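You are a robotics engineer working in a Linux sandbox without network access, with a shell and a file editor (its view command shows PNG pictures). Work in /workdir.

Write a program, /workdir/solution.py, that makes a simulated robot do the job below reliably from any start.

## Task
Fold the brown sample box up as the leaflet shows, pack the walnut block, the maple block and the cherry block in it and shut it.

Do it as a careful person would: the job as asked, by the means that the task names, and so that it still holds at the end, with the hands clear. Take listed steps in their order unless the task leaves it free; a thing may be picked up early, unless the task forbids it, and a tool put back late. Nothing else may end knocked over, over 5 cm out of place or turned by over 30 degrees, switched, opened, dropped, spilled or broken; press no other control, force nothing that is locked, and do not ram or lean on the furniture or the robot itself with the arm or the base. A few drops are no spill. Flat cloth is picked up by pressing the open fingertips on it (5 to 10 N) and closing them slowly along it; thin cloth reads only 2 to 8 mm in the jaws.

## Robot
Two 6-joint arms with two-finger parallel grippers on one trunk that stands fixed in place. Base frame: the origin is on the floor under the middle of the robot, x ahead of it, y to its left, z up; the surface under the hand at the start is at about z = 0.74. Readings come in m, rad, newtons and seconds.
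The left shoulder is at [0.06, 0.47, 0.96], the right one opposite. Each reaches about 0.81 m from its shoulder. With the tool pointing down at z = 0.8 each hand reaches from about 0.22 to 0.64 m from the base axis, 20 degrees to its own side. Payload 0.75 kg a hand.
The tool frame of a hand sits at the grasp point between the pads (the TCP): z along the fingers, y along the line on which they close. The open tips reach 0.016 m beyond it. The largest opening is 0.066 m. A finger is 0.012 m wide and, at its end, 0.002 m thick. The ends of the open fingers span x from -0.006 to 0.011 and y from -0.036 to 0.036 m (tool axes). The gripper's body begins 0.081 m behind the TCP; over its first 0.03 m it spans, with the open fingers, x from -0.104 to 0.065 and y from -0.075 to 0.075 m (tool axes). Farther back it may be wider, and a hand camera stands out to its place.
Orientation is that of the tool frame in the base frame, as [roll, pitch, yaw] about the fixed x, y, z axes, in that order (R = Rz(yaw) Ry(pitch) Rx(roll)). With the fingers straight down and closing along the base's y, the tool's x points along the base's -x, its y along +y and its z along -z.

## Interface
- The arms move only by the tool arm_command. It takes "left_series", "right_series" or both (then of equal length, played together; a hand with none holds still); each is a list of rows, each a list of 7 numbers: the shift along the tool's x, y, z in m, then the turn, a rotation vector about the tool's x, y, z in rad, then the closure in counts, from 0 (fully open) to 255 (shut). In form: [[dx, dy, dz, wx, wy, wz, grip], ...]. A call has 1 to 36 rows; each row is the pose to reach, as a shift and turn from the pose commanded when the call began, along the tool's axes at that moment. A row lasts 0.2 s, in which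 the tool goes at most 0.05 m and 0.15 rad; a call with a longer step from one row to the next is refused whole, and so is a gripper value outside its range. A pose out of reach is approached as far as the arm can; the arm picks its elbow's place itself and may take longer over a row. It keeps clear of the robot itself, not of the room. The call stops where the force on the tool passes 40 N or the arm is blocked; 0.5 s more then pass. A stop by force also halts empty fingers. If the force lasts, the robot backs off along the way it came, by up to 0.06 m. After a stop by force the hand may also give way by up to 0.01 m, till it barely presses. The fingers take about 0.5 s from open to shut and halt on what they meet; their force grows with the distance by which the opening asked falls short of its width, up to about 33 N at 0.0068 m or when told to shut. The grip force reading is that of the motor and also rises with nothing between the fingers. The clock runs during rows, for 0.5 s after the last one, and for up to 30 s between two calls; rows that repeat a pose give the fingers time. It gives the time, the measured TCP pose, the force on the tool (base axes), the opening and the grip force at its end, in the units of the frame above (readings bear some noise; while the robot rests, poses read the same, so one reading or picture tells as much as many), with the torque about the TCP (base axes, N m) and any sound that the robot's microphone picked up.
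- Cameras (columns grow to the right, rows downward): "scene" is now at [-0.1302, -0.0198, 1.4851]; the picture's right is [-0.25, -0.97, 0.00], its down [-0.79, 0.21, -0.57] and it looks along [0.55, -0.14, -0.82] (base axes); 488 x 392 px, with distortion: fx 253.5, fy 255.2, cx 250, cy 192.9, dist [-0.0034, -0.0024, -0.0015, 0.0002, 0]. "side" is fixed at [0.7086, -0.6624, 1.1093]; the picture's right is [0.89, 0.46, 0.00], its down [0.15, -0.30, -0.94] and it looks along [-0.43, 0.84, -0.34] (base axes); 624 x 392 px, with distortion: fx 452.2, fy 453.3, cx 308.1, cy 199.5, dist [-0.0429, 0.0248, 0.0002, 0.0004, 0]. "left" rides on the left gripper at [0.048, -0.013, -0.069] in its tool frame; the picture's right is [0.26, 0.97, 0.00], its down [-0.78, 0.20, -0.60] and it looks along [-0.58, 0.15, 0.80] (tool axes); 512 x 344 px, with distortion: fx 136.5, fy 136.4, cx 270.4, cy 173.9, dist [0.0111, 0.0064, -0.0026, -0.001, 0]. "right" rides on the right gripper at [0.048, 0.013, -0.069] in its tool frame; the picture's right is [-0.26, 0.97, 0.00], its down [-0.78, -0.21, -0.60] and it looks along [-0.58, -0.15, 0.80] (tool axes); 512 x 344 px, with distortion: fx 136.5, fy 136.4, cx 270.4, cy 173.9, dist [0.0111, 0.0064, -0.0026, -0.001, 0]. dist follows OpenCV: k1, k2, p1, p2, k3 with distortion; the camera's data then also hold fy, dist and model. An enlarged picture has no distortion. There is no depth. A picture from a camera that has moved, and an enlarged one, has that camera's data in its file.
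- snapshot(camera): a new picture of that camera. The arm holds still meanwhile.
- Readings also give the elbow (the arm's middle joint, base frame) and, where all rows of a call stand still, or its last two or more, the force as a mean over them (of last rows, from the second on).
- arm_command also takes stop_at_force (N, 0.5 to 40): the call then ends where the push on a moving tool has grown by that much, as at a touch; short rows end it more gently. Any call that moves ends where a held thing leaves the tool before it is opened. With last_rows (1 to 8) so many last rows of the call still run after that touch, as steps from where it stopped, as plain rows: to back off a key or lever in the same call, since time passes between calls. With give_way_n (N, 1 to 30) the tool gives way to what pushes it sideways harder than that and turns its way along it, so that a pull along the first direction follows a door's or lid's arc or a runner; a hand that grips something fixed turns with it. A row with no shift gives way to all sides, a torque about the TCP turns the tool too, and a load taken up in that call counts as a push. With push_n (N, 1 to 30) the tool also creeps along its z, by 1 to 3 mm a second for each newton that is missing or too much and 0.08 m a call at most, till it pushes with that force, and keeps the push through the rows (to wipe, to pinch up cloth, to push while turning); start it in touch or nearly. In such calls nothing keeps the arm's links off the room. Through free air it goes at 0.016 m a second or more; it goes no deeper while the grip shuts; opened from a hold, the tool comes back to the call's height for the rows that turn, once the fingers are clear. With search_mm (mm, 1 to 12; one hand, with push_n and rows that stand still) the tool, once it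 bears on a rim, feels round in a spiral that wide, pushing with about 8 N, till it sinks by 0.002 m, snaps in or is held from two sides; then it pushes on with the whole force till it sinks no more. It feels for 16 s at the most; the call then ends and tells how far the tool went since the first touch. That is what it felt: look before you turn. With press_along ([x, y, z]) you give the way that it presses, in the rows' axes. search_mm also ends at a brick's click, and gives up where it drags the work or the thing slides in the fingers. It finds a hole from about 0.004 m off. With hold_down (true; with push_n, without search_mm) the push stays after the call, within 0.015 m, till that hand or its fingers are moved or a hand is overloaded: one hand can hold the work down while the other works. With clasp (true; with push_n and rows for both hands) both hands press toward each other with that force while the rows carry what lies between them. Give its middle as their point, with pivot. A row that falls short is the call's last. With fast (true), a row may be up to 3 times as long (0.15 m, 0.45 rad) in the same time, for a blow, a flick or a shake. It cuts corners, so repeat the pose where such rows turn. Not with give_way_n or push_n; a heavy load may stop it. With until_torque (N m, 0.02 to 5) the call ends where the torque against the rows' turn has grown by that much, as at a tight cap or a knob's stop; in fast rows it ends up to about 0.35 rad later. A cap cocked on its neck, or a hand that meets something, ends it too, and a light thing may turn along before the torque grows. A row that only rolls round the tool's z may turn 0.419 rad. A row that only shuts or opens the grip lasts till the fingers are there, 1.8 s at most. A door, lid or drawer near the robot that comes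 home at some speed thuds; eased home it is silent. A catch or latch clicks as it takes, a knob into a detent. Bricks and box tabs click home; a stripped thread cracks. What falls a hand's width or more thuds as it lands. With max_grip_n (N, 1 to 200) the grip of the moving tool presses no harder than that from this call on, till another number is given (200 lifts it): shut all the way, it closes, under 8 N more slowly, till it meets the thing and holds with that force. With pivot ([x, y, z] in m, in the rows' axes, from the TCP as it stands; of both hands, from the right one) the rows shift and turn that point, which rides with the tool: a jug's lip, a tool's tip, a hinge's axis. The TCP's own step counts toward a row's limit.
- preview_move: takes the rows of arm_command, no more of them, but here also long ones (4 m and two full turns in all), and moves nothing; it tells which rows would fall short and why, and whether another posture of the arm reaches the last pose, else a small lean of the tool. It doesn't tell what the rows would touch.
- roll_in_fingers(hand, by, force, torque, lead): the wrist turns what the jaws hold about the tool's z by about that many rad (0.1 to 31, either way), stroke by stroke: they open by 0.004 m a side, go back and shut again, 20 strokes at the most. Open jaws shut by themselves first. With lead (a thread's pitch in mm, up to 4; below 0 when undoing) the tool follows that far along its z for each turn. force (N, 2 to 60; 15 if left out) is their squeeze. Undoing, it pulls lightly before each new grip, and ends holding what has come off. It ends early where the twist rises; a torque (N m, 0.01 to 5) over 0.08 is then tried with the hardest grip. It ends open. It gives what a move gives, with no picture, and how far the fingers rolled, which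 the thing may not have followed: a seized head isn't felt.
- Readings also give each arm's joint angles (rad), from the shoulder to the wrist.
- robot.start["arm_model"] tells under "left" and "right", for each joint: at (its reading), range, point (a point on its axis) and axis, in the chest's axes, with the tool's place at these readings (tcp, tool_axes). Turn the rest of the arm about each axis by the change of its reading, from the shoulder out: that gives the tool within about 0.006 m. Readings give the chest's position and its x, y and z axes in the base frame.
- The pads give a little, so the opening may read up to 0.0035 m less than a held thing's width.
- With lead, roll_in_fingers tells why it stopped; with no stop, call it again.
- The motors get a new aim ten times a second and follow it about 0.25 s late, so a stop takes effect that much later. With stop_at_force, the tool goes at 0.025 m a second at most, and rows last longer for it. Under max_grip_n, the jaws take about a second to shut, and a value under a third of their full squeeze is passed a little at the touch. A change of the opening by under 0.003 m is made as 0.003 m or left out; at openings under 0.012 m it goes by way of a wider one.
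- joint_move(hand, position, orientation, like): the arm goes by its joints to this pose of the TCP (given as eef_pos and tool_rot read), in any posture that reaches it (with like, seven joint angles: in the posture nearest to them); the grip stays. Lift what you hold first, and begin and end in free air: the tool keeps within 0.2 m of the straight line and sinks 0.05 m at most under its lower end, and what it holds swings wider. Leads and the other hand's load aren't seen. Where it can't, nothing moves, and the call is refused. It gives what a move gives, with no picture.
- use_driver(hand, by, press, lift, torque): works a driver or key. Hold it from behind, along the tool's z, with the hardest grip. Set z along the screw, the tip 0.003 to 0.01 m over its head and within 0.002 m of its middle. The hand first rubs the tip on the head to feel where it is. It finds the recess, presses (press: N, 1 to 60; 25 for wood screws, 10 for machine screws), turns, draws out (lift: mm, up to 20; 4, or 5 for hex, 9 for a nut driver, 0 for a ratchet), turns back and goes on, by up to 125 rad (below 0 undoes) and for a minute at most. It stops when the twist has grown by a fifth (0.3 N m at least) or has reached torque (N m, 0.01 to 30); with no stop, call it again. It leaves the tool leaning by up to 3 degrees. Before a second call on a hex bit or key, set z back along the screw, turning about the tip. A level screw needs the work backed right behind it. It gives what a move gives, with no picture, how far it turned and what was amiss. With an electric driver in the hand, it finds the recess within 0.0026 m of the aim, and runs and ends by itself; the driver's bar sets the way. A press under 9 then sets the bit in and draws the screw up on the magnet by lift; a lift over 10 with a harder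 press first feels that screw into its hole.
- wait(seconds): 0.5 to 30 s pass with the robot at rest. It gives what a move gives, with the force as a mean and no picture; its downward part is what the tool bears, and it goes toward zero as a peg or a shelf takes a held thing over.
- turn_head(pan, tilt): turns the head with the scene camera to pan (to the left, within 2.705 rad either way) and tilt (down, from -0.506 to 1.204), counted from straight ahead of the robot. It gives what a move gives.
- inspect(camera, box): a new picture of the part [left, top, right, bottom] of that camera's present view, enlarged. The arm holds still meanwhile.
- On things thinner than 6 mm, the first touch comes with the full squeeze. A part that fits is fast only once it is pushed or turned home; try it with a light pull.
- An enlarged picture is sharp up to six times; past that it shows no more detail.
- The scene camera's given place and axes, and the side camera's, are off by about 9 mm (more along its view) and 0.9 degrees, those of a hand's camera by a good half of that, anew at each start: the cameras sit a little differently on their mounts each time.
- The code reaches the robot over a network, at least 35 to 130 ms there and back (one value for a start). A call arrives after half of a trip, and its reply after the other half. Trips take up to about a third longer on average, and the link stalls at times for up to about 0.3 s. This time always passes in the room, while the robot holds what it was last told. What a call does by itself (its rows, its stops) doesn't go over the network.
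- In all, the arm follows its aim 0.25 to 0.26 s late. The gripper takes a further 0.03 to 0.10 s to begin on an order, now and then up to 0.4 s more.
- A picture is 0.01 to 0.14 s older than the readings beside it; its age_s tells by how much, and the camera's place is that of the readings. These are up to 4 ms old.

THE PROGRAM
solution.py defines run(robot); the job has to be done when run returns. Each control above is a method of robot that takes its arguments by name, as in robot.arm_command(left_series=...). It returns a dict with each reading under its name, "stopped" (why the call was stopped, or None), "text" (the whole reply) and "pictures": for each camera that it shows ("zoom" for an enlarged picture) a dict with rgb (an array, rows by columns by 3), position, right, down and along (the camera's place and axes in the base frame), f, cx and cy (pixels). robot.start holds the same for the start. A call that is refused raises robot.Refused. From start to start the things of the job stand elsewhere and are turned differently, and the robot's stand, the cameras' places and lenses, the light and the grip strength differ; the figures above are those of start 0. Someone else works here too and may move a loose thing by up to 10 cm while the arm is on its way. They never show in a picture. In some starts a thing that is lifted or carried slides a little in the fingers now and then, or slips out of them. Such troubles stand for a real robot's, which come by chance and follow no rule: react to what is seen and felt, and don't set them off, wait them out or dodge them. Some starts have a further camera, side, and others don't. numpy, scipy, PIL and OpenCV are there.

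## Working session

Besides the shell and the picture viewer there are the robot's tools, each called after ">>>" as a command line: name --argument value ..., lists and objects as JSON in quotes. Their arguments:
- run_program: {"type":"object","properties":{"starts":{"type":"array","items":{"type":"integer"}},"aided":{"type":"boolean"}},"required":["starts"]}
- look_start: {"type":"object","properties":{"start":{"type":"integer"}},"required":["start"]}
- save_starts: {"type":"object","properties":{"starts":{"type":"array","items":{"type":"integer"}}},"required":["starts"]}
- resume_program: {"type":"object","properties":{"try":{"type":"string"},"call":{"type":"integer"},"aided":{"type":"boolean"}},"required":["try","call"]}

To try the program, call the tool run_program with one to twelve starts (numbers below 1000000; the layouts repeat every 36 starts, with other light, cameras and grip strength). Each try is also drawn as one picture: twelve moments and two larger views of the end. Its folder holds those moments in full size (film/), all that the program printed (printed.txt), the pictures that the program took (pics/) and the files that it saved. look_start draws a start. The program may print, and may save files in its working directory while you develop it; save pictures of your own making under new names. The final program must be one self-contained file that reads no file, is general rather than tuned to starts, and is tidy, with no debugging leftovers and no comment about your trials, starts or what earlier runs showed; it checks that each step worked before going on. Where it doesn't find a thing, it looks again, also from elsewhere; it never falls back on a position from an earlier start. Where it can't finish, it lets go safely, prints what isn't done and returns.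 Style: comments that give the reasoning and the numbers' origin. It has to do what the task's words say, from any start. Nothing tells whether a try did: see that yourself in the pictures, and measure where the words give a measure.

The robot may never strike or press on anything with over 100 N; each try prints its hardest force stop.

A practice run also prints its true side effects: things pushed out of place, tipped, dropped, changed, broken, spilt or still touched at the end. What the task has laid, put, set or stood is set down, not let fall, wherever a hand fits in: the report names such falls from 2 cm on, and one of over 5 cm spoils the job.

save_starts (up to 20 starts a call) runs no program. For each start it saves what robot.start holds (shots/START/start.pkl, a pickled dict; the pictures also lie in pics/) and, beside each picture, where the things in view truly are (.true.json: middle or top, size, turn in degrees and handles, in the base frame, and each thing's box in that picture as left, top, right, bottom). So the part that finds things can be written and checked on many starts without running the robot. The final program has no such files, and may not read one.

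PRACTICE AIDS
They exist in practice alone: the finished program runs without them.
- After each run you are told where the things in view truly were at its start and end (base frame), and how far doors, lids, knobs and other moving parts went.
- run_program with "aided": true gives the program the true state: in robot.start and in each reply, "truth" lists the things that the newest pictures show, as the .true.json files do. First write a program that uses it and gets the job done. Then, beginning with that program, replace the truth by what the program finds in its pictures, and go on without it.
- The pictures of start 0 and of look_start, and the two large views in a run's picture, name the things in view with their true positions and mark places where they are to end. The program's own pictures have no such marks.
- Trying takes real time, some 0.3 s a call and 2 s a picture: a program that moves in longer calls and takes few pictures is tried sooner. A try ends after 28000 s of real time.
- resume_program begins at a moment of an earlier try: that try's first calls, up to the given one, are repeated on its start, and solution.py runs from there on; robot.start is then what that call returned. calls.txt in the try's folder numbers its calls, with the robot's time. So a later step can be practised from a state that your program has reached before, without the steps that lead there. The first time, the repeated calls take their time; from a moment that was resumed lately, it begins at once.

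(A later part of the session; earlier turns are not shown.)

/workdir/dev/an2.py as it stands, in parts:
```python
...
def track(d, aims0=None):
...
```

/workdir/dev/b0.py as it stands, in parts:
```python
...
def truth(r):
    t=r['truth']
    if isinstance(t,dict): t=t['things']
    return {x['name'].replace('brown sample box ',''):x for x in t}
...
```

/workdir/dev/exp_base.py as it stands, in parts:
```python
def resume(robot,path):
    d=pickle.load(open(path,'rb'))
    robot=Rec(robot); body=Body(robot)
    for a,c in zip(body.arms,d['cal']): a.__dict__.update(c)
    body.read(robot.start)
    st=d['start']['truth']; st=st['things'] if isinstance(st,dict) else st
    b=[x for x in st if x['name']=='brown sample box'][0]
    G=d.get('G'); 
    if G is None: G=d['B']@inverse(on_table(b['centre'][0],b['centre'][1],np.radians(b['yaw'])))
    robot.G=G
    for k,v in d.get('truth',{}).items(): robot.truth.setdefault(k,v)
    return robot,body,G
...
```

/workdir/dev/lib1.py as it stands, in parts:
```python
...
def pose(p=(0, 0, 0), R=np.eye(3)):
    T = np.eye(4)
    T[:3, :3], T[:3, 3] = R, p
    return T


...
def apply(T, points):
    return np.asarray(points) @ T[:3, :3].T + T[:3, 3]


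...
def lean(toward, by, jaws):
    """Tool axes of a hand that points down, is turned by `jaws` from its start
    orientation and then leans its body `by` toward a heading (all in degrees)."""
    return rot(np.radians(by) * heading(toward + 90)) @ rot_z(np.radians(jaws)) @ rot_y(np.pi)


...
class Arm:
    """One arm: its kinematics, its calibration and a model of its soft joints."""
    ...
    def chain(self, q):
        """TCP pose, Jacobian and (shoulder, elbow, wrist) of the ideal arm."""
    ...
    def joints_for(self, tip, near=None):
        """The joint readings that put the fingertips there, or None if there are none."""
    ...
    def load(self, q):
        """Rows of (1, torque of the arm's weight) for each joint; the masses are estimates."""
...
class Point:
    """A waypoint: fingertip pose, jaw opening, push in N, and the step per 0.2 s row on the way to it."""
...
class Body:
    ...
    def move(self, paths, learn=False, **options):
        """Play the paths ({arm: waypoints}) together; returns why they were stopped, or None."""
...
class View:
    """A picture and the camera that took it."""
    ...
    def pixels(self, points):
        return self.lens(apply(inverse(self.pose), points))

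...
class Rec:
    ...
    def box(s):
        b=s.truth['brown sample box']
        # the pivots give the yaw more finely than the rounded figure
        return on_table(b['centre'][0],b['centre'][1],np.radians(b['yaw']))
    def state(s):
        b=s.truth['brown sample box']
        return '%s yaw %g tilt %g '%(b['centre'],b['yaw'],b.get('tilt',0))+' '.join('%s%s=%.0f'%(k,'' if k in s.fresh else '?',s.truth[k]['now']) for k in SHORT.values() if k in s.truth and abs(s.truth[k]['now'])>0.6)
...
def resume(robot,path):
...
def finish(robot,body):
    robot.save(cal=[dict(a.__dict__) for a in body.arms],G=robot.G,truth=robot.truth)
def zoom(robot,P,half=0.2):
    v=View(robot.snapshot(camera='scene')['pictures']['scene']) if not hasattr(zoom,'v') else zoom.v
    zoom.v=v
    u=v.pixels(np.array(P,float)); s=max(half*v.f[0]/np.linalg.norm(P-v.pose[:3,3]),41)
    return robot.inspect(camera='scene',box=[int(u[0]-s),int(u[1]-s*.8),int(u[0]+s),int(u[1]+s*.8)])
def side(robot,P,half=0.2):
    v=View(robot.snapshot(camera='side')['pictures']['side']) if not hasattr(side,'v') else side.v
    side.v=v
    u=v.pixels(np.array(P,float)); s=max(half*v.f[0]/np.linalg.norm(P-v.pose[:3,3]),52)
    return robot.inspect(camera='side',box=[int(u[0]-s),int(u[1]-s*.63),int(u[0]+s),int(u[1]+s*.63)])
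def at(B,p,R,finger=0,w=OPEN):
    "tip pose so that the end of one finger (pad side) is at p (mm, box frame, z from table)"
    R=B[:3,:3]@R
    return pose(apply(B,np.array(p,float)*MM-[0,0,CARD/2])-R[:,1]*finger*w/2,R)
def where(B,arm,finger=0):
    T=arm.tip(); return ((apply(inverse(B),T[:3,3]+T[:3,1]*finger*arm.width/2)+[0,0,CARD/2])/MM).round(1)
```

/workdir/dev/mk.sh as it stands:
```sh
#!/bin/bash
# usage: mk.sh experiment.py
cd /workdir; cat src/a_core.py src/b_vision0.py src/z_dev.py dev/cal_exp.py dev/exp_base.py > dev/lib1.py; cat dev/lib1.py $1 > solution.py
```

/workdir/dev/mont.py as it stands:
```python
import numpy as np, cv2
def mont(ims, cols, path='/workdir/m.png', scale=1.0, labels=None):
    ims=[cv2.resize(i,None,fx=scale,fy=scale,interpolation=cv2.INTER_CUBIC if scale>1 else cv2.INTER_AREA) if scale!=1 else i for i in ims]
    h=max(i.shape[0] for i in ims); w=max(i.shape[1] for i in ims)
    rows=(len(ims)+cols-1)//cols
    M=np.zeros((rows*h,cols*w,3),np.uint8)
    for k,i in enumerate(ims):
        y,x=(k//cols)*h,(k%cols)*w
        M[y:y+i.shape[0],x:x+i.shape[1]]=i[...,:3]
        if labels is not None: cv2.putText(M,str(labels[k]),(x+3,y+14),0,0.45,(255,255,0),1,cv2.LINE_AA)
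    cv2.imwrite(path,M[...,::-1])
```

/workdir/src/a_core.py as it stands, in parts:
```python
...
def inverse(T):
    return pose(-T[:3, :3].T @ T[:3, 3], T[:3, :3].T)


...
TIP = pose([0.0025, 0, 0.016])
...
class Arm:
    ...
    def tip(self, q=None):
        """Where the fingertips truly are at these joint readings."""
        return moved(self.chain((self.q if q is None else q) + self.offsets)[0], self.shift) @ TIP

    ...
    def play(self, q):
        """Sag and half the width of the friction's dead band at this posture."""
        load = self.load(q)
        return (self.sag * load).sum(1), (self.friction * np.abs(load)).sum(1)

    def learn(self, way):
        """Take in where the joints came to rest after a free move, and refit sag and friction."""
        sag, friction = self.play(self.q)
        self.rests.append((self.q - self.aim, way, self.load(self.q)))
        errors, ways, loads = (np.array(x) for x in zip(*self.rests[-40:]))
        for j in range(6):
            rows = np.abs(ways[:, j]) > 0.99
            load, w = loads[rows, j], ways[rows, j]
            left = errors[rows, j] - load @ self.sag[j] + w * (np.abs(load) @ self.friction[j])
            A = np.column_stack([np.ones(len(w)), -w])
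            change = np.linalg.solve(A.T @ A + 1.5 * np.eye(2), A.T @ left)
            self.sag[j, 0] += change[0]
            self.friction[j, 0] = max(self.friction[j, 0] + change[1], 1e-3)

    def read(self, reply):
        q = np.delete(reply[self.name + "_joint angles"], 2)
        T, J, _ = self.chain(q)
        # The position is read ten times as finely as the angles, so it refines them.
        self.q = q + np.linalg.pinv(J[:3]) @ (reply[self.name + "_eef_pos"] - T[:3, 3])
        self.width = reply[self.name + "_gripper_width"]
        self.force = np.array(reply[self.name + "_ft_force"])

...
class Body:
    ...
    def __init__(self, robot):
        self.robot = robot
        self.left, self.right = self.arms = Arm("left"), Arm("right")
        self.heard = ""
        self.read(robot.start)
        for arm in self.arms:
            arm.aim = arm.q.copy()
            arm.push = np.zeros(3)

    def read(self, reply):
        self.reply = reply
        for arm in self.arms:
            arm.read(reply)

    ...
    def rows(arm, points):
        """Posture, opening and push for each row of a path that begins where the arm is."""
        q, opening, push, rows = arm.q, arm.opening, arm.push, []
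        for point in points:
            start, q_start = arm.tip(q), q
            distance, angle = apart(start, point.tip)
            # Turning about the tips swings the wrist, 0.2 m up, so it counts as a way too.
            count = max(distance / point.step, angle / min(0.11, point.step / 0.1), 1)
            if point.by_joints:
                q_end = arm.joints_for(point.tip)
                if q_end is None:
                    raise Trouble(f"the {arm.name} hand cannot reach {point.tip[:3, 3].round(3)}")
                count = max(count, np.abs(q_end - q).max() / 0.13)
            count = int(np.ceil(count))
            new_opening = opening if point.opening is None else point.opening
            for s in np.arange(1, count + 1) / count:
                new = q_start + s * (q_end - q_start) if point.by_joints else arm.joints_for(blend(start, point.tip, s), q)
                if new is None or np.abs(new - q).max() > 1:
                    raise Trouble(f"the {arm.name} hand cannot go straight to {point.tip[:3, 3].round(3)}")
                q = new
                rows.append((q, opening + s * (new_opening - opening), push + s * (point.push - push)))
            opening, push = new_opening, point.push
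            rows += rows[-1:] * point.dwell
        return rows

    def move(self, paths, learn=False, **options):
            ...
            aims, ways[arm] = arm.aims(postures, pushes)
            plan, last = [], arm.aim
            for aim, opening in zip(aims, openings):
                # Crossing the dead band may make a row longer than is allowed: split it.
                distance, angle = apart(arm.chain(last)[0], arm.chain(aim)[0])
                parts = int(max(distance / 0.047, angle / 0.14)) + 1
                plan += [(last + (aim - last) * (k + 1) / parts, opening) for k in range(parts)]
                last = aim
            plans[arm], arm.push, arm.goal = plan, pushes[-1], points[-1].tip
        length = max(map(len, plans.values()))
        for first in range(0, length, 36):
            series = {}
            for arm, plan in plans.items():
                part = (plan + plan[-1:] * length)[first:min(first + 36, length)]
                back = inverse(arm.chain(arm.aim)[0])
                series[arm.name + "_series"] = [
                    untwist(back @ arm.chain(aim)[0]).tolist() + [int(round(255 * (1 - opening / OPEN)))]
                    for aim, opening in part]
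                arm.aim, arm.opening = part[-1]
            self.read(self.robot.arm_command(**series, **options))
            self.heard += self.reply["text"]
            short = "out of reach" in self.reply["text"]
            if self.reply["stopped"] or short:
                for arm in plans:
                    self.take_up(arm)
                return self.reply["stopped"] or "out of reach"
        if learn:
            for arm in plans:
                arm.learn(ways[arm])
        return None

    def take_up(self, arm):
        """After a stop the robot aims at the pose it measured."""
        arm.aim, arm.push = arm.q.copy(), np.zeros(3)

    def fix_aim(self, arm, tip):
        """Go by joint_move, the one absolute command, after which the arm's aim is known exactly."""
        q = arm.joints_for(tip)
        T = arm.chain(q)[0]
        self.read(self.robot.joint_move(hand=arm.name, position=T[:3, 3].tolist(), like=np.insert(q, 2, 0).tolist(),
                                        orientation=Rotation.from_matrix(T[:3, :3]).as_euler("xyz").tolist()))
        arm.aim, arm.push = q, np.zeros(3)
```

>>> resume_program --try "007_start1" --call 36 --aided true

```text
start 1: the program ran to its end; ended at 92 s after 37 calls; force stops 1, the hardest at 55 N; side effects: none; picture: runs/009_start1/film.png
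truly, at the start (base frame, m): brown sample box middle [0.334, -0.082, 0.741], turned 2.0 degrees; walnut block middle [0.494, 0.182, 0.749], turned 78.0 degrees; brown sample box inside top [0.334, -0.081, 0.743], turned 2.0 degrees; maple block middle [0.54, -0.078, 0.749], turned 50.0 degrees; cherry block middle [0.526, -0.229, 0.749], turned 152.0 degrees; brown sample box back wall middle [0.33, 0.022, 0.741], turned to -0.0 degrees (shut 90.0, open 0.0); brown sample box lid middle [0.327, 0.121, 0.741], turned to 0.0 degrees (shut 90.0, open 0.0); brown sample box right back ear middle [0.434, 0.025, 0.741], turned to 0.0 degrees (shut 90.0, open 0.0); brown sample box right lid wing middle [0.421, 0.127, 0.741], turned to 0.0 degrees (shut 90.0, open 0.0); brown sample box left lid wing middle [0.233, 0.121, 0.741], turned to 0.0 degrees (shut 90.0, open 0.0); brown sample box left back ear middle [0.226, 0.018, 0.741], turned to 0.0 degrees (shut 90.0, open 0.0); brown sample box lid flap middle [0.324, 0.215, 0.741], turned to 0.0 degrees (shut 90.0, open 0.0); brown sample box right side middle [0.438, -0.079, 0.741], turned to 0.0 degrees (shut 90.0, open 0.0); brown sample box left side middle [0.23, -0.086, 0.741], turned to 0.0 degrees (shut 90.0, open 0.0); brown sample box front wall middle [0.337, -0.187, 0.741], turned to -0.0 degrees (shut 90.0, open 0.0); brown sample box wall top middle [0.338, -0.212, 0.741], turned to -0.0 degrees (shut 90.0, open 0.0)
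truly, at the end (base frame, m): brown sample box middle [0.334, -0.082, 0.741], turned 2.0 degrees; walnut block middle [0.494, 0.182, 0.749], turned 78.0 degrees; brown sample box inside top [0.334, -0.081, 0.743], turned 2.0 degrees; maple block middle [0.54, -0.078, 0.749], turned 50.0 degrees; cherry block middle [0.526, -0.229, 0.749], turned 152.0 degrees; brown sample box lid flap middle [0.324, 0.215, 0.741], turned to 0.0 degrees (shut 90.0, open 0.0); brown sample box lid middle [0.327, 0.121, 0.741], turned to 0.0 degrees (shut 90.0, open 0.0); brown sample box right lid wing middle [0.421, 0.127, 0.741], turned to 0.0 degrees (shut 90.0, open 0.0); brown sample box left lid wing middle [0.233, 0.121, 0.741], turned to 0.0 degrees (shut 90.0, open 0.0); brown sample box back wall middle [0.33, 0.022, 0.741], turned to -0.0 degrees (shut 90.0, open 0.0); brown sample box right back ear middle [0.434, 0.025, 0.741], turned to 0.0 degrees (shut 90.0, open 0.0); brown sample box inner wall middle [0.339, -0.238, 0.741], turned to 0.0 degrees (shut 90.0, open 0.0); brown sample box wall top middle [0.338, -0.212, 0.741], turned to -0.0 degrees (shut 90.0, open 0.0); brown sample box left back ear middle [0.226, 0.018, 0.741], turned to 0.0 degrees (shut 90.0, open 0.0); brown sample box front wall middle [0.337, -0.187, 0.741], turned to -0.0 degrees (shut 90.0, open 0.0); brown sample box left front ear middle [0.233, -0.192, 0.741], turned to -0.0 degrees (shut 90.0, open 0.0)
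truly, parts that move: brown sample box back wall turns from 90 (shut) to 0 (open) degrees: -0 at the start, -0 to -0 on the way, -0 at the end; brown sample box lid turns from 90 (shut) to 0 (open) degrees: 0 at the start, 0 to 0 on the way, 0 at the end; brown sample box right back ear turns from 90 (shut) to 0 (open) degrees: 0 at the start, 0 to 0 on the way, 0 at the end; brown sample box right lid wing turns from 90 (shut) to 0 (open) degrees: 0 at the start, 0 to 0 on the way, 0 at the end; brown sample box left lid wing turns from 90 (shut) to 0 (open) degrees: 0 at the start, 0 to 0 on the way, 0 at the end; brown sample box left back ear turns from 90 (shut) to 0 (open) degrees: 0 at the start, 0 to 0 on the way, 0 at the end; brown sample box lid flap turns from 90 (shut) to 0 (open) degrees: 0 at the start, 0 to 0 on the way, 0 at the end; brown sample box right side turns from 90 (shut) to 0 (open) degrees: 0 at the start, 0 to 0 on the way, 0 at the end
] tip [64.1 26.7 40.1] F [-10.3   4.8   2. ] tw [-0.  -1.1  2.3] Mq [-0.02 -0.05 -0.04]
j2 err [ -1  -6 -10  -2  -4   1] tip [65.5 26.2 41. ] F [-10.8   4.4   3.2] tw [ 0.1 -1.5  2.1] Mq [0.01 0.08 0.  ]
j2 err [-1 -6 -4 -2  3  1] tip [66.7 25.6 41.1] F [ 1.5 -0.4  4.6] tw [-0.1 -1.5 -1.2] Mq [0.   0.37 0.01]
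j2 err [-1 -5  0 -2  4  1] tip [66.3 25.8 40.9] F [ 3.8 -2.   3.7] tw [ 0.1 -1.1 -1.7] Mq [ 0.01 -0.02  0.02]
j2 err [-1 -7  1 -2  4  1] tip [64.  26.8 39.4] F [ 4.7 -0.7  3.8] tw [-0.4 -1.1 -1.8] Mq [-0.03  0.21 -0.03]
j2 err [-1 -6  0 -2  6  1] tip [61.4 28.2 38.2] F [ 4.  -1.5  4. ] tw [-0.1 -1.2 -1.7] Mq [ 0.    0.22 -0.01]
j2 err [-1 -6  3 -4  2  3] tip [59.2 29.  37.7] F [ 3.8 -1.6  2.1] tw [-0.  -0.6 -1.4] Mq [-0.05 -0.2  -0.03]
j4 err [-1 -6  0  0 -4  1] tip [58.9 29.5 37.4] F [0.3 0.3 5.4] tw [-0.1 -1.8 -1. ] Mq [0.08 0.38 0.07]
j4 err [-1 -6 -1 -2  2  3] tip [61.  28.5 36.8] F [ 3.4 -1.9  4.9] tw [ 0.1 -1.5 -1.8] Mq [-0.06  0.4  -0.04]
j4 err [-1 -7 -1 -2 -6  3] tip [61.1 28.4 36.8] F [-0.2 -1.2  3.3] tw [ 0.4 -1.1 -0.7] Mq [-0.04  0.07 -0.03]
j4 err [ 0 -6 -1 -2  2  3] tip [61.1 28.5 36.8] F [ 3.7 -2.1  3.1] tw [ 0.1 -0.9 -1.6] Mq [-0.    0.18  0.02]
j4 err [-1 -6  0  0  6  1] tip [60.5 28.8 36.9] F [-0.5  0.1  1.3] tw [ 0.  -0.4 -0.1] Mq [ 0.03 -0.4   0.01]
j4 err [-1 -5 -1 -5  4  5] tip [58.1 29.4 37.2] F [-2.  -0.2  2.6] tw [ 0.3 -0.9 -0.1] Mq [-0.1  -0.38 -0.03]
near err [-3 -4  3 -2 -9  4] tip [59.1 30.9  2.9] F [0.5 0.  6.5] tw [-0.1 -2.2 -1.2] Mq [0.09 0.36 0.05]
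dz2 err [-4 -7  3 -2 -8  3] tip [58.4 30.9 -0.2] F [-1.9  0.2  6.3] tw [ 0.2 -2.1 -0.5] Mq [0.16 0.41 0.12]
dz4 err [ -3  -1   2  -2 -14   3] tip [58.4 31.  -0.3] F [ 0.1 -0.6  7.9] tw [ 0.2 -2.6 -1.3] Mq [0.11 0.42 0.1 ]
dz6 err [ -3   5   2  -1 -19   3] tip [58.5 31.  -0.3] F [-2.8  1.8 15.6] tw [-0.2 -5.2 -1.6] Mq [0.09 0.37 0.08]
dz8 err [ -3  11   3  -1 -25   2] tip [58.6 31.  -0.3] F [-4.5  1.5 22.3] tw [ 0.2 -7.4 -2.3] Mq [0.07 0.52 0.07]
dz10 err [ -3  16   3  -1 -31   2] tip [58.7 31.  -0.4] F [-9.7  3.5 29.2] tw [ 0.2 -9.7 -2. ] Mq [0.05 0.52 0.05]
dz12 err [ -3  23   1   0 -35   2] tip [58.8 31.  -0.4] F [-8.7  3.  34.9] tw [  0.3 -11.6  -3.2] Mq [0.08 0.59 0.08]
  ! 37  ['stopped in row 1 (left hand): the force on the tool passed its limit at 55 N (the readings are from after the stop); the commanded pose is now the measured one']
dz14 err [ -6  32  -6  14 -30 -11] tip [59.  31.7 -0.4] F [-2.9  4.8 28.2] tw [-1.1 -9.3 -3.3] Mq [0.08 0.72 0.  ]
real s 16 calls 37
```

```bash
cd /workdir; head -18 runs/009_start1/printed.txt
```

```text
free err [10 -4  3 -4 -5 15] tip [59.9 32.6 38.5] F [ 4.2 -1.7  4.7] tw [-0.  -1.4 -1.9] Mq [-0.07  0.37 -0.07]
j1 err [  4 -16   0   0   2   5] tip [59.1 31.2 37.2] F [ 6.9 -1.5  1.3] tw [-0.5 -0.2 -1.9] Mq [-0.02  0.3  -0.02]
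j1 err [  4 -27   0   0   4   5] tip [59.2 31.1 36.9] F [ 4.5 -2.2 -4.9] tw [ 0.1  1.8 -0.3] Mq [-0.06 -0.39 -0.06]
j1 err [  2 -37  -1   1  -3  -1] tip [57.5 31.6 36.8] F [ 4.2 -1.7 -8.2] tw [-0.1  2.9  0.5] Mq [-0.01 -0.27 -0.04]
j1 err [ -1 -35   0   3  -1  -6] tip [59.7 29.7 40.7] F [ 9.1 -2.9 -5.9] tw [-0.4  2.3 -1.1] Mq [0.08 0.36 0.02]
j1 err [  0 -33  -1  -2   4  -4] tip [62.1 28.1 44.6] F [11.1 -5.3 -5.5] tw [ 0.1  2.3 -1.8] Mq [-0.07  0.37 -0.04]
j1 err [ -1 -32  -2  -2   1  -2] tip [62.8 27.3 48.2] F [ 9.2 -5.1 -7.1] tw [ 0.3  2.8 -1. ] Mq [-0.02  0.    0.  ]
j1 err [ -1 -22  -1   0   0  -4] tip [63.  27.5 48.4] F [ 0.  -0.4 -3.2] tw [0.1 1.1 0.6] Mq [-0.05 -0.33 -0.03]
j1 err [ -1 -11  -1  -4   0  -1] tip [62.9 27.1 48.5] F [ 1.8 -1.5  1.1] tw [ 0.2 -0.3 -0.7] Mq [-0.08 -0.11 -0.06]
j1 err [-1 -4 -1 -4 -1 -1] tip [62.1 27.5 47.4] F [-7.8  2.5  2.2] tw [ 0.3 -1.1  1.4] Mq [ 0.03 -0.37  0.04]
j1 err [-1 -1 -2 -4 -1 -1] tip [61.  28.  45.3] F [-2.6  0.6  5.9] tw [ 0.2 -2.1 -0.5] Mq [0.01 0.13 0.02]
j1 err [-1  0 -1 -2  2 -1] tip [60.4 28.6 42.3] F [0.3 0.8 4.2] tw [-0.3 -1.4 -0.8] Mq [0.02 0.11 0.04]
j1 err [-1 -1 -1 -6  1  3] tip [58.3 29.1 38.7] F [-0.2  0.4  3.7] tw [-0.1 -1.2 -0.6] Mq [-0.09 -0.19 -0.06]
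j2 err [-1 -3 -7 -2  1  1] tip [58.1 29.5 37.9] F [-5.4  2.4  4.7] tw [ 0.  -1.8  0.5] Mq [0.11 0.19 0.05]
j2 err [-1 -6 -9 -2 -1  1] tip [59.1 29.3 37.9] F [-11.4   4.    1.9] tw [ 0.3 -1.   2.5] Mq [ 0.12 -0.37  0.07]
j2 err [ -2  -6 -11  -2  -1   1] tip [60.4 28.3 38.5] F [-10.    4.6   1.3] tw [-0.  -0.8  2.3] Mq [ 0.03 -0.27  0.01]
j2 err [-1 -7 -7 -2 -3  1] tip [64.1 26.7 40.1] F [-10.3   4.8   2. ] tw [-0.  -1.1  2.3] Mq [-0.02 -0.05 -0.04]
j2 err [ -1  -6 -10  -2  -4   1] tip [65.5 26.2 41. ] F [-10.8   4.4   3.2] tw [ 0.1 -1.5  2.1] Mq [0.01 0.08 0.  ]
```

```bash
cd /workdir; python3 - <<'E'
import sys,pickle; sys.path.insert(0,'dev')
from lib1 import *
a=Arm('left'); q=a.joints_for(pose([0.36,0.33,0.74],lean(0,0,0)))
J=a.chain(q)[1]; print(q); tau=J[:3].T@np.array([-6.5,1.5,19.3]); print(tau, tau/np.array([1,18,-1,1,-16,1])*1e3)
E
sed -i 's/^STIFFNESS = .*/STIFFNESS = np.array([200, 430, 300, 60, 80, 20])/' src/a_core.py
cat > dev/e3.py <<'E'
def run(robot):
    robot,body,G=resume(robot,'/workdir/runs/007_start1/log.pkl')
    L,R=body.arms
    try:
        robot.turn_head(pan=0.0,tilt=1.0)
        B=G@robot.box(); P=apply(B,[0,0.28,0])
        Rh=lean(-110,30,70)
        body.move({R:[Point(at(B,(0,150,40),Rh),opening=0.0,step=0.035,by_joints=True),Point(at(B,(0,150,7),Rh),step=0.008),Point(at(B,(0,150,6),Rh),push=(0,0,-8),step=0.008)]})
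        print('hold',where(B,R),R.force,robot.state())
        Rl=lean(90,45,0); f=1
        body.move({L:[Point(at(B,(0,322,30),Rl,f),step=0.035,by_joints=True),Point(at(B,(0,322,5),Rl,f),step=0.006)]})
        print('above',where(B,L,f),L.force)
        for z in (3,2,1.2):
            body.move({L:[Point(at(B,(0,320,z),Rl,f),step=0.006)]}); print('down',z,where(B,L,f),L.force)
        for y in (317,314,311,308,305):
            body.move({L:[Point(at(B,(0,y,1.2),Rl,f),step=0.003)]}); side(robot,P,0.06)
            print('in',y,where(B,L,f),L.force,robot.state())
        def arc(th,rho): return at(B,(0,279.2+rho*np.cos(np.radians(th)),1.2+rho*np.sin(np.radians(th))),Rl,f)
        for path in ([(10,30)],[(20,30)],[(30,30),(45,27)],[(60,27),(75,27),(90,27)],[(60,50)]):
            body.move({L:[Point(arc(*p),step=0.003) for p in path]}); zoom(robot,P,0.1)
            print(path[-1],where(B,L,f),L.force,robot.state())
        for t in (2,10):
            robot.wait(seconds=t); zoom(robot,P,0.1); print('wait',t,robot.truth['flap']['now'])
    except Exception: traceback.print_exc()
    finish(robot,body)
E
bash dev/mk.sh dev/e3.py
```

```text
[ 0.433  0.414  2.173 -0.     0.555  0.433]
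[ 0.456 -5.101 -0.083  0.144  1.304  0.   ] [ 456.25  -283.405   83.396  144.17   -81.53     0.   ]
```

>>> resume_program --try "007_start1" --call 36 --aided true

```text
start 1: the program ran to its end; ended at 102 s after 32 calls; force stops 0; side effects: sample box lid is still touched; picture: runs/010_start1/film.png
truly, at the start (base frame, m): brown sample box middle [0.334, -0.082, 0.741], turned 2.0 degrees; walnut block middle [0.494, 0.182, 0.749], turned 78.0 degrees; brown sample box inside top [0.334, -0.081, 0.743], turned 2.0 degrees; maple block middle [0.54, -0.078, 0.749], turned 50.0 degrees; cherry block middle [0.526, -0.229, 0.749], turned 152.0 degrees; brown sample box back wall middle [0.33, 0.022, 0.741], turned to -0.0 degrees (shut 90.0, open 0.0); brown sample box lid middle [0.327, 0.121, 0.741], turned to 0.0 degrees (shut 90.0, open 0.0); brown sample box right back ear middle [0.434, 0.025, 0.741], turned to 0.0 degrees (shut 90.0, open 0.0); brown sample box right lid wing middle [0.421, 0.127, 0.741], turned to 0.0 degrees (shut 90.0, open 0.0); brown sample box left lid wing middle [0.233, 0.121, 0.741], turned to 0.0 degrees (shut 90.0, open 0.0); brown sample box left back ear middle [0.226, 0.018, 0.741], turned to 0.0 degrees (shut 90.0, open 0.0); brown sample box lid flap middle [0.324, 0.215, 0.741], turned to 0.0 degrees (shut 90.0, open 0.0); brown sample box right side middle [0.438, -0.079, 0.741], turned to 0.0 degrees (shut 90.0, open 0.0); brown sample box left side middle [0.23, -0.086, 0.741], turned to 0.0 degrees (shut 90.0, open 0.0); brown sample box front wall middle [0.337, -0.187, 0.741], turned to -0.0 degrees (shut 90.0, open 0.0); brown sample box wall top middle [0.338, -0.212, 0.741],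 turned to -0.0 degrees (shut 90.0, open 0.0)
truly, at the end (base frame, m): brown sample box middle [0.333, -0.086, 0.742], turned 1.0 degrees; walnut block middle [0.494, 0.182, 0.749], turned 78.0 degrees; brown sample box inside top [0.333, -0.085, 0.743], turned 1.0 degrees; maple block middle [0.54, -0.078, 0.749], turned 50.0 degrees; cherry block middle [0.526, -0.229, 0.749], turned 152.0 degrees; brown sample box back wall middle [0.331, 0.018, 0.741], turned to -0.0 degrees (shut 90.0, open 0.0); brown sample box lid middle [0.33, 0.117, 0.741], turned to 0.0 degrees (shut 90.0, open 0.0); brown sample box lid flap middle [0.328, 0.211, 0.741], turned to 0.0 degrees (shut 90.0, open 0.0); brown sample box left lid wing middle [0.235, 0.118, 0.742], turned to 0.0 degrees (shut 90.0, open 0.0); brown sample box left back ear middle [0.227, 0.016, 0.742], turned to 0.0 degrees (shut 90.0, open 0.0); brown sample box right lid wing middle [0.424, 0.122, 0.742], turned to 0.0 degrees (shut 90.0, open 0.0); brown sample box right back ear middle [0.435, 0.019, 0.742], turned to -0.0 degrees (shut 90.0, open 0.0); brown sample box left side middle [0.229, -0.088, 0.742], turned to 0.0 degrees (shut 90.0, open 0.0); brown sample box right side middle [0.437, -0.084, 0.742], turned to -0.0 degrees (shut 90.0, open 0.0); brown sample box front wall middle [0.335, -0.19, 0.742], turned to 0.0 degrees (shut 90.0, open 0.0); brown sample box left front ear middle [0.231, -0.195, 0.742], turned to 0.0 degrees (shut 90.0, open 0.0)
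truly, parts that move: brown sample box back wall turns from 90 (shut) to 0 (open) degrees: -0 at the start, -0 to -0 on the way, -0 at the end; brown sample box lid turns from 90 (shut) to 0 (open) degrees: 0 at the start, 0 to 0 on the way, 0 at the end; brown sample box right back ear turns from 90 (shut) to 0 (open) degrees: 0 at the start, 0 to 0 on the way, -0 at the end; brown sample box right lid wing turns from 90 (shut) to 0 (open) degrees: 0 at the start, 0 to 0 on the way, 0 at the end; brown sample box left lid wing turns from 90 (shut) to 0 (open) degrees: 0 at the start, 0 to 0 on the way, 0 at the end; brown sample box left back ear turns from 90 (shut) to 0 (open) degrees: 0 at the start, 0 to 0 on the way, 0 at the end; brown sample box lid flap turns from 90 (shut) to 0 (open) degrees: 0 at the start, 0 to 0 on the way, 0 at the end; brown sample box right side turns from 90 (shut) to 0 (open) degrees: 0 at the start, 0 to 0 on the way, -0 at the end
hold [ -0.6 151.1   6.6] [-4.1 -8.3 10.9] [0.334, -0.082, 0.741] yaw 2 tilt 0 
above [  1.4 319.9   5.7] [-9.4  4.2  7.2]
down 3 [  0.8 319.5   3.3] [ 3.3 -0.4  5.7]
down 2 [ -0.4 319.8   1.6] [ 3.9 -0.2  3.5]
down 1.2 [ -0.6 319.8   1.4] [-10.8   3.    9.7]
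in 317 [  0.6 315.9   1.6] [-8.2  6.3  7. ] [0.334, -0.082, 0.742] yaw 2 tilt 0 
in 314 [  2.9 315.6   1.5] [-8.2 10.   1.2] [0.334, -0.082, 0.742] yaw 2 tilt 0 
in 311 [  3.8 315.2   1.1] [ 5.7 10.4  0.5] [0.334, -0.083, 0.741] yaw 2 tilt 0 
in 308 [  5.6 313.9   1.4] [-11.8  17.7  12.6] [0.333, -0.084, 0.742] yaw 1 tilt 0 
in 305 [  7.9 312.1   1.7] [-8.4 21.  13.3] [0.333, -0.086, 0.741] yaw 1 tilt 0 
(10, 30) [ -0.4 307.8   7.6] [  9.9  -3.6 -10.3] [0.333, -0.086, 0.742] yaw 1 tilt 0 
(20, 30) [  0.3 306.6  13.1] [  9.6  -2.3 -10.3] [0.333, -0.086, 0.742] yaw 1 tilt 0 
(45, 27) [  1.1 296.7  21.6] [-1.3  2.4 -9.4] [0.333, -0.086, 0.742] yaw 1 tilt 0 
(90, 27) [  2.4 277.6  31.1] [-9.5  6.7  6.4] [0.333, -0.086, 0.742] yaw 1 tilt 0 
(60, 50) [  0.1 303.1  44.6] [ 9.7 -6.6 -9.7] [0.333, -0.086, 0.742] yaw 1 tilt 0 
wait 2 0.0
wait 10 0.0
real s 46 calls 32
```

```bash
cd /workdir; ls runs/010_start1/pics/*.png | tr '\n' ' '; python3 -c "
import sys,glob; sys.path.insert(0,'dev')
from mont import mont
import cv2
f=sorted(glob.glob('runs/010_start1/pics/*zoom.png'))
ims=[cv2.imread(n)[...,::-1] for n in [f[4],f[5]]]
mont(ims,2)
"
```

```text
runs/010_start1/pics/057_side.png runs/010_start1/pics/058_zoom.png runs/010_start1/pics/060_zoom.png runs/010_start1/pics/063_zoom.png runs/010_start1/pics/065_zoom.png runs/010_start1/pics/067_zoom.png runs/010_start1/pics/069_scene.png runs/010_start1/pics/070_zoom.png runs/010_start1/pics/072_zoom.png runs/010_start1/pics/074_zoom.png runs/010_start1/pics/077_zoom.png runs/010_start1/pics/079_zoom.png runs/010_start1/pics/082_zoom.png runs/010_start1/pics/085_zoom.png 
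```

View /workdir/m.png

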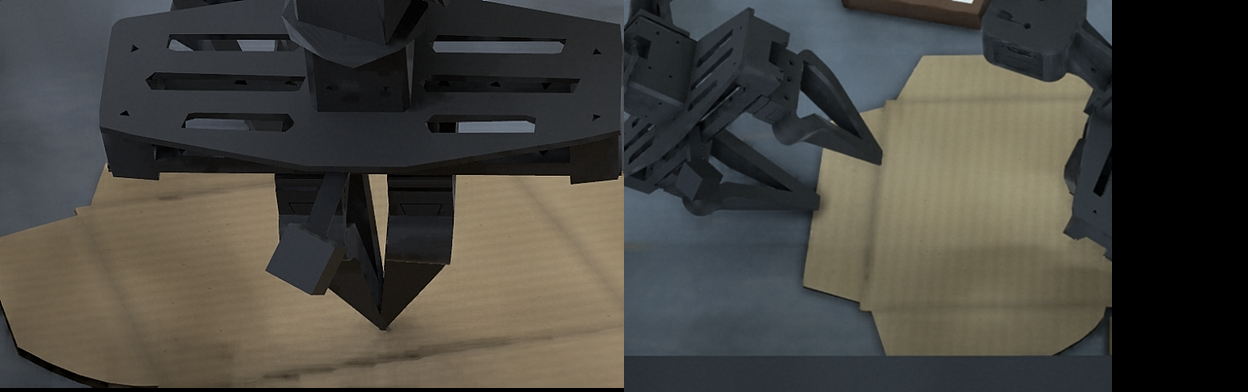

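```bash
cd /workdir; python3 - <<'E'
import re
s=open('src/a_core.py').read()
s=s.replace("STIFFNESS = np.array([200, 430, 300, 60, 80, 20])","STIFFNESS = np.array([200, 290, 290, 60, 80, 20])")
s=s.replace('''        sag, friction = self.play(self.q)
        way = np.clip((self.aim - self.q + sag) / friction, -1, 1)
        last, aims = self.q, []
''','''        way, last, aims = self.way, self.planned, []
''')
s=s.replace("q, opening, push, rows = arm.q, arm.opening","q, opening, push, rows = arm.planned, arm.opening")
s=s.replace("plans[arm], arm.push, arm.goal = plan, pushes[-1], points[-1].tip","plans[arm], arm.push, arm.planned, arm.way = plan, pushes[-1], postures[-1], ways[arm]")
s=s.replace('''            arm.aim = arm.q.copy()
            arm.push = np.zeros(3)
''','''            self.take_up(arm)
''')
s=s.replace("arm.aim, arm.push = arm.q.copy(), np.zeros(3)","arm.aim, arm.planned, arm.push, arm.way = arm.q.copy(), arm.q.copy(), np.zeros(3), np.zeros(6)")
s=s.replace("arm.aim, arm.push = q, np.zeros(3)","self.take_up(arm)\n        arm.aim = q")
open('src/a_core.py','w').write(s)
s=open('dev/exp_base.py').read()
s=s.replace("    body.read(robot.start)\n","    body.read(robot.start)\n    for a,c in zip(body.arms,d['cal']):\n        if 'planned' not in c: a.planned=a.q.copy()\n")
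s+='''
def handzoom(robot,arm,P,half=0.03):
    if not hasattr(handzoom,'v'): handzoom.v={}
    if arm.name not in handzoom.v:
        v=View(robot.snapshot(camera=arm.name)['pictures'][arm.name]); v.cam=inverse(arm.chain(arm.q)[0]@TIP)@v.told; handzoom.v[arm.name]=v
    v=handzoom.v[arm.name]; v.pose=arm.tip()@v.cam@arm.mount
    u=v.pixels(np.array(P,float)); s=max(half*v.f[0]/np.linalg.norm(P-v.pose[:3,3]),43)
    u=np.clip(u,[s,s*.67],[511-s,343-s*.67])
    return robot.inspect(camera=arm.name,box=[int(u[0]-s),int(u[1]-s*.67),int(u[0]+s),int(u[1]+s*.67)])
'''
open('dev/exp_base.py','w').write(s)
E
cat > dev/e3.py <<'E'
def run(robot):
    robot,body,G=resume(robot,'/workdir/runs/007_start1/log.pkl')
    L,R=body.arms
    try:
        robot.turn_head(pan=0.0,tilt=1.0)
        B=G@robot.box(); P=apply(B,[0,0.31,0])
        Rh=lean(-110,30,70)
        body.move({R:[Point(at(B,(0,150,40),Rh),opening=0.0,step=0.035,by_joints=True),Point(at(B,(0,150,7),Rh),step=0.008),Point(at(B,(0,150,6),Rh),push=(0,0,-12),step=0.008)]})
        print('hold',where(B,R),R.force,robot.state())
        for tilt in (35,):
            Rl=lean(90,tilt,0); f=1
            body.move({L:[Point(at(B,(0,322,30),Rl,f),step=0.035,by_joints=True),Point(at(B,(0,322,5),Rl,f),step=0.006),Point(at(B,(0,319,1),Rl,f),step=0.002),Point(at(B,(0,310,1),Rl,f),step=0.002)]})
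            def rep(t):
                handzoom(robot,L,P); print(t,where(B,L,f),L.force,where(B,R),robot.state(),robot.truth['flap']['now'])
            rep('in')
            def arc(th,rho): return at(B,(0,279.2+rho*np.cos(np.radians(th)),1+rho*np.sin(np.radians(th))),Rl,f)
            for p in ((3,31),(6,31),(10,31),(15,31),(22,31),(30,31),(45,31),(60,30),(60,50)):
                body.move({L:[Point(arc(*p),step=0.002)]}); rep(p)
        for t in (2,10):
            robot.wait(seconds=t); zoom(robot,P,0.1); print('wait',t,robot.truth['flap']['now'])
    except Exception: traceback.print_exc()
    finish(robot,body)
E
bash dev/mk.sh dev/e3.py
```

```text
(no output)
```

>>> resume_program --try "007_start1" --call 36 --aided true

```text
start 1: the program ran to its end; ended at 98 s after 28 calls; force stops 0; side effects: sample box lid is still touched; picture: runs/011_start1/film.png
truly, at the start (base frame, m): brown sample box middle [0.334, -0.082, 0.741], turned 2.0 degrees; walnut block middle [0.494, 0.182, 0.749], turned 78.0 degrees; brown sample box inside top [0.334, -0.081, 0.743], turned 2.0 degrees; maple block middle [0.54, -0.078, 0.749], turned 50.0 degrees; cherry block middle [0.526, -0.229, 0.749], turned 152.0 degrees; brown sample box back wall middle [0.33, 0.022, 0.741], turned to -0.0 degrees (shut 90.0, open 0.0); brown sample box lid middle [0.327, 0.121, 0.741], turned to 0.0 degrees (shut 90.0, open 0.0); brown sample box right back ear middle [0.434, 0.025, 0.741], turned to 0.0 degrees (shut 90.0, open 0.0); brown sample box right lid wing middle [0.421, 0.127, 0.741], turned to 0.0 degrees (shut 90.0, open 0.0); brown sample box left lid wing middle [0.233, 0.121, 0.741], turned to 0.0 degrees (shut 90.0, open 0.0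); brown sample box left back ear middle [0.226, 0.018, 0.741], turned to 0.0 degrees (shut 90.0, open 0.0); brown sample box lid flap middle [0.324, 0.215, 0.741], turned to 0.0 degrees (shut 90.0, open 0.0); brown sample box right side middle [0.438, -0.079, 0.741], turned to 0.0 degrees (shut 90.0, open 0.0); brown sample box left side middle [0.23, -0.086, 0.741], turned to 0.0 degrees (shut 90.0, open 0.0); brown sample box front wall middle [0.337, -0.187, 0.741], turned to -0.0 degrees (shut 90.0, open 0.0); brown sample box wall top middle [0.338, -0.212, 0.741], turned to -0.0 degrees (shut 90.0, open 0.0)
truly, at the end (base frame, m): brown sample box middle [0.334, -0.082, 0.742], turned 2.0 degrees; walnut block middle [0.494, 0.182, 0.749], turned 78.0 degrees; brown sample box inside top [0.334, -0.081, 0.743], turned 2.0 degrees; maple block middle [0.54, -0.078, 0.749], turned 50.0 degrees; cherry block middle [0.526, -0.229, 0.749], turned 152.0 degrees; brown sample box back wall middle [0.33, 0.022, 0.741], turned to -0.0 degrees (shut 90.0, open 0.0); brown sample box lid middle [0.327, 0.121, 0.741], turned to 0.0 degrees (shut 90.0, open 0.0); brown sample box lid flap middle [0.324, 0.215, 0.741], turned to 0.0 degrees (shut 90.0, open 0.0); brown sample box left back ear middle [0.227, 0.018, 0.742], turned to -0.0 degrees (shut 90.0, open 0.0); brown sample box left lid wing middle [0.233, 0.121, 0.742], turned to 0.0 degrees (shut 90.0, open 0.0); brown sample box right back ear middle [0.434, 0.025, 0.742], turned to -0.0 degrees (shut 90.0, open 0.0); brown sample box right lid wing middle [0.421, 0.127, 0.742], turned to 0.0 degrees (shut 90.0, open 0.0); brown sample box left side middle [0.23, -0.086, 0.742], turned to 0.0 degrees (shut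 90.0, open 0.0); brown sample box right side middle [0.438, -0.079, 0.742], turned to -0.0 degrees (shut 90.0, open 0.0); brown sample box front wall middle [0.337, -0.186, 0.742], turned to 0.0 degrees (shut 90.0, open 0.0); brown sample box left front ear middle [0.233, -0.192, 0.741], turned to 0.0 degrees (shut 90.0, open 0.0)
truly, parts that move: brown sample box back wall turns from 90 (shut) to 0 (open) degrees: -0 at the start, -0 to -0 on the way, -0 at the end; brown sample box lid turns from 90 (shut) to 0 (open) degrees: 0 at the start, 0 to 0 on the way, 0 at the end; brown sample box right back ear turns from 90 (shut) to 0 (open) degrees: 0 at the start, 0 to 0 on the way, -0 at the end; brown sample box right lid wing turns from 90 (shut) to 0 (open) degrees: 0 at the start, 0 to 0 on the way, 0 at the end; brown sample box left lid wing turns from 90 (shut) to 0 (open) degrees: 0 at the start, 0 to 0 on the way, 0 at the end; brown sample box left back ear turns from 90 (shut) to 0 (open) degrees: 0 at the start, 0 to 0 on the way, -0 at the end; brown sample box lid flap turns from 90 (shut) to 0 (open) degrees: 0 at the start, 0 to 8.1 on the way, 0 at the end; brown sample box right side turns from 90 (shut) to 0 (open) degrees: 0 at the start, 0 to 0 on the way, -0 at the end
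hold [ -0.3 151.1   6.4] [ -5.9 -11.   16.3] [0.334, -0.082, 0.741] yaw 2 tilt 0 
in [  1.9 315.6   1.2] [-14.   21.6  17.9] [ -0.1 151.    6.3] [0.334, -0.082, 0.742] yaw 2 tilt 0  -0.0
(3, 31) [  1.7 315.6   0.9] [ -0.2   7.8 -11.4] [ -0.2 151.1   6.3] [0.334, -0.082, 0.742] yaw 2 tilt 0  0.2
(6, 31) [  1.9 315.6   1.6] [  2.3  10.9 -10.6] [ -0.2 151.1   6.3] [0.334, -0.082, 0.742] yaw 2 tilt 0 flap=1 1.0
(10, 31) [  1.7 315.6   3.6] [  6.3   8.9 -12.1] [ -0.2 151.    6.3] [0.334, -0.082, 0.742] yaw 2 tilt 0 flap=4 4.1
(15, 31) [  1.8 315.3   6.1] [  0.   11.8 -11.8] [ -0.2 151.    6.3] [0.334, -0.082, 0.742] yaw 2 tilt 0 flap=8 8.1
(22, 31) [  1.3 306.7  13.5] [-0.2  1.6 -8.5] [ -0.2 151.1   6.3] [0.334, -0.082, 0.742] yaw 2 tilt 0  0.0
(30, 31) [  1.  304.1  18.4] [-2.4  1.7 -9.7] [ -0.2 151.1   6.3] [0.334, -0.082, 0.742] yaw 2 tilt 0  0.0
(45, 31) [  1.  300.2  23.9] [-2.8  2.5 -9.6] [ -0.2 151.1   6.3] [0.334, -0.082, 0.742] yaw 2 tilt 0  0.0
(60, 30) [  0.9 292.3  27.7] [-1.6  3.  -9.2] [ -0.2 151.1   6.3] [0.334, -0.082, 0.742] yaw 2 tilt 0  0.0
(60, 50) [ -0.6 303.7  43.9] [10.1 -7.2 -8.6] [ -0.2 151.2   6.3] [0.334, -0.082, 0.742] yaw 2 tilt 0  0.0
wait 2 0.0
wait 10 0.0
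real s 39 calls 28
```

```bash
cd /workdir; python3 -c "
import sys,glob; sys.path.insert(0,'dev')
from mont import mont
import cv2
f=sorted(glob.glob('runs/011_start1/pics/*zoom.png'))
ims=[cv2.imread(n)[...,::-1] for n in [f[0],f[3],f[4],f[5]]]
mont(ims,2)
"
```

```text
(no output)
```

View /workdir/m.png

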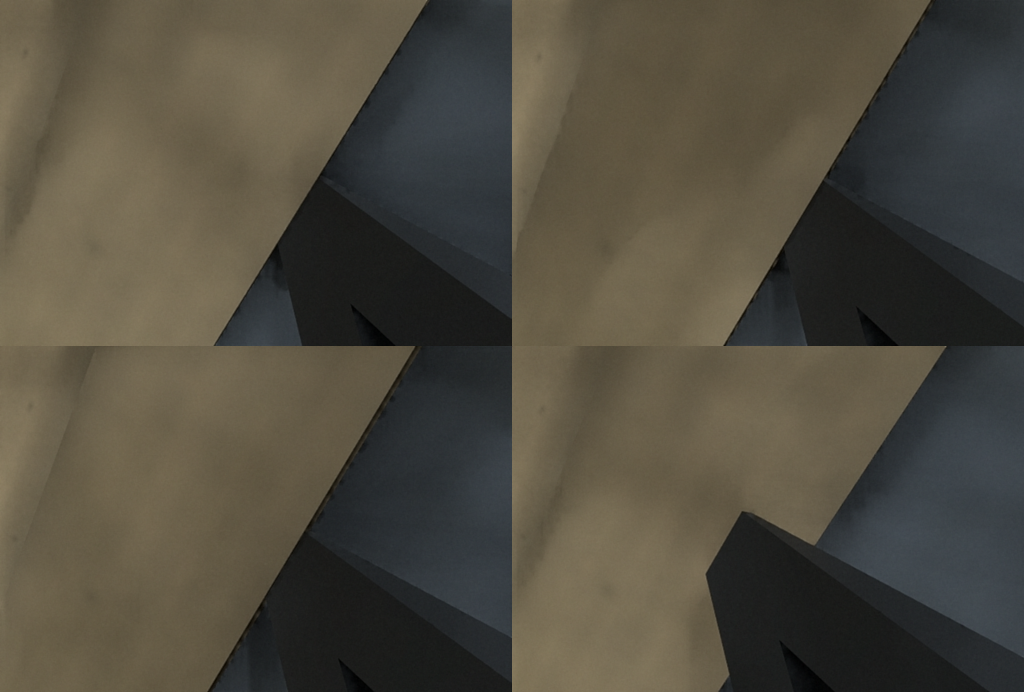

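```bash
cd /workdir; cat > dev/an4.py <<'E'
import sys,pickle; sys.path.insert(0,'/workdir/dev')
from an2 import *
d=pickle.load(open('/workdir/runs/007_start1/log.pkl','rb'))
o,cmd=track(d)
d2=pickle.load(open(sys.argv[1],'rb'))
o2,_=track(d2,cmd)
A={n:Arm(n) for n in('left','right')}
RR={e['n']:e['r'] for e in d2['log']}
for n,an,mv,q,err,tau,g,F,st in o2:
    if not mv: continue
    T,J,P=A[an].chain(q)
    M=np.array(RR[n][an+'_torque'])
    Jw=np.cross(J[3:,:3].T,P[2]-P[[0,0,1]])
    print(n,an[0],(err*1e3).round(0),'F',F,'tw',(Jw@F).round(1),'JtF',(J[:3].T@F).round(1)[:5],'Mq',(J[3:].T@M).round(2)[3:])
print(q)
E
python3 dev/an4.py runs/011_start1/log.pkl
```

```text
2 r [ 1. 19.  2.  4.  3. -3.] F [ -5.9 -11.   16.3] tw [-0.1 -7.8 -1.6] JtF [ 0.1 -7.2 -0.9  0.1  0.7] Mq [0.04 0.31 0.02]
3 l [ 23.   2. -20.  12.  -7.  -2.] F [-14.   21.6  17.9] tw [-4.  -5.   3.7] JtF [-2.4 -2.5  6.2 -1.5  0.9] Mq [-0.39 -0.3   0.  ]
6 l [ 16. -38. -13.   9.   4.  -3.] F [ -0.2   7.8 -11.4] tw [-2.1  3.6  2.5] JtF [-2.1  4.8  3.7 -1.  -1.9] Mq [-0.02  0.21  0.01]
8 l [ 16. -41. -11.   8.   9.   3.] F [  2.3  10.9 -10.6] tw [-3.3  3.3  2.1] JtF [-3.6  4.3  3.2 -0.9 -2.5] Mq [-0.03  0.19  0.05]
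10 l [ 16. -40. -12.   9.  12.   2.] F [  6.3   8.9 -12.1] tw [-3.3  3.7  1.1] JtF [-4.1  4.1  1.6 -0.6 -2.9] Mq [-0.02  0.15  0.09]
12 l [ 16. -40. -16.  10.  14.   0.] F [  0.   11.8 -11.8] tw [-3.2  3.7  3. ] JtF [-3.3  5.2  4.5 -1.3 -2.3] Mq [-0.07  0.23  0.01]
14 l [  4. -35. -12.  -4.   3.  12.] F [-0.2  1.6 -8.5] tw [-0.4  2.6  1.4] JtF [-0.4  3.3  2.1 -0.5 -0.8] Mq [-0.14 -0.3  -0.13]
16 l [  2. -33. -13.  -7.   4.   7.] F [-2.4  1.7 -9.7] tw [-0.1  3.   2.2] JtF [ 0.2  4.1  3.2 -0.8 -0.6] Mq [ 0.06 -0.22  0.05]
18 l [  3. -34. -11.   4.   5.   0.] F [-2.8  2.5 -9.6] tw [-0.3  3.   2.4] JtF [ 0.1  4.1  3.6 -0.9 -0.5] Mq [ 0.09 -0.13  0.08]
20 l [  3. -38.  -8.   2.  -8.   1.] F [-1.6  3.  -9.2] tw [-0.6  2.9  2.2] JtF [-0.4  3.9  3.2 -0.8 -0.6] Mq [0.09 0.31 0.06]
22 l [ -6. -36.   3.  -4.   7.   7.] F [10.1 -7.2 -8.6] tw [ 0.5  2.9 -1.7] JtF [-0.7  1.4 -3.1  0.6 -1.7] Mq [ 0.06 -0.37  0.05]
[ 1.058  0.825  1.404  0.264  0.437 -0.386]
```

```bash
cd /workdir; sed -i 's/^STIFFNESS = .*/STIFFNESS = np.array([210, 280, 350, 80, 100, 30])/' src/a_core.py
cat > dev/e3.py <<'E'
def run(robot):
    robot,body,G=resume(robot,'/workdir/runs/007_start1/log.pkl')
    L,R=body.arms
    try:
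        robot.turn_head(pan=0.0,tilt=1.0)
        B=G@robot.box(); P=apply(B,[0,0.31,0])
        Rh=lean(-110,30,70)
        body.move({R:[Point(at(B,(0,150,40),Rh),opening=0.0,step=0.035,by_joints=True),Point(at(B,(0,150,7),Rh),step=0.008),Point(at(B,(0,150,6),Rh),push=(0,0,-16),step=0.008)]})
        print('hold',where(B,R),R.force,robot.state())
        Rl=lean(90,35,0); f=1
        def arc(th,rho,N=0,V=0):
            c,s=np.cos(np.radians(th)),np.sin(np.radians(th))
            return Point(at(B,(0,279.2+rho*c+0.5*s,1.5+rho*s-0.5*c),Rl,f),push=B[:3,:3]@np.array([0,-N*c-V*s,-N*s+V*c]),step=0.002)
        def rep(t):
            handzoom(robot,L,P,0.05); print(t,where(B,L,f),L.force,where(B,R),robot.state(),robot.truth['flap']['now'])
        body.move({L:[Point(at(B,(0,322,30),Rl,f),step=0.035,by_joints=True),Point(at(B,(0,322,5),Rl,f),step=0.006),arc(0,40),arc(0,36.5),arc(0,36.5,6),arc(0,36.5,13)]})
        rep('in')
        for th in (10,20,30,45):
            body.move({L:[arc(t,36.5,13,3) for t in (th-7,th-3,th)]}); rep(th)
        body.move({L:[arc(45,48)]}); rep('off')
        for t in (2,10):
            robot.wait(seconds=t); zoom(robot,P,0.1); print('wait',t,robot.truth['flap']['now'])
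    except Exception: traceback.print_exc()
    finish(robot,body)
E
bash dev/mk.sh dev/e3.py
```

```text
(no output)
```

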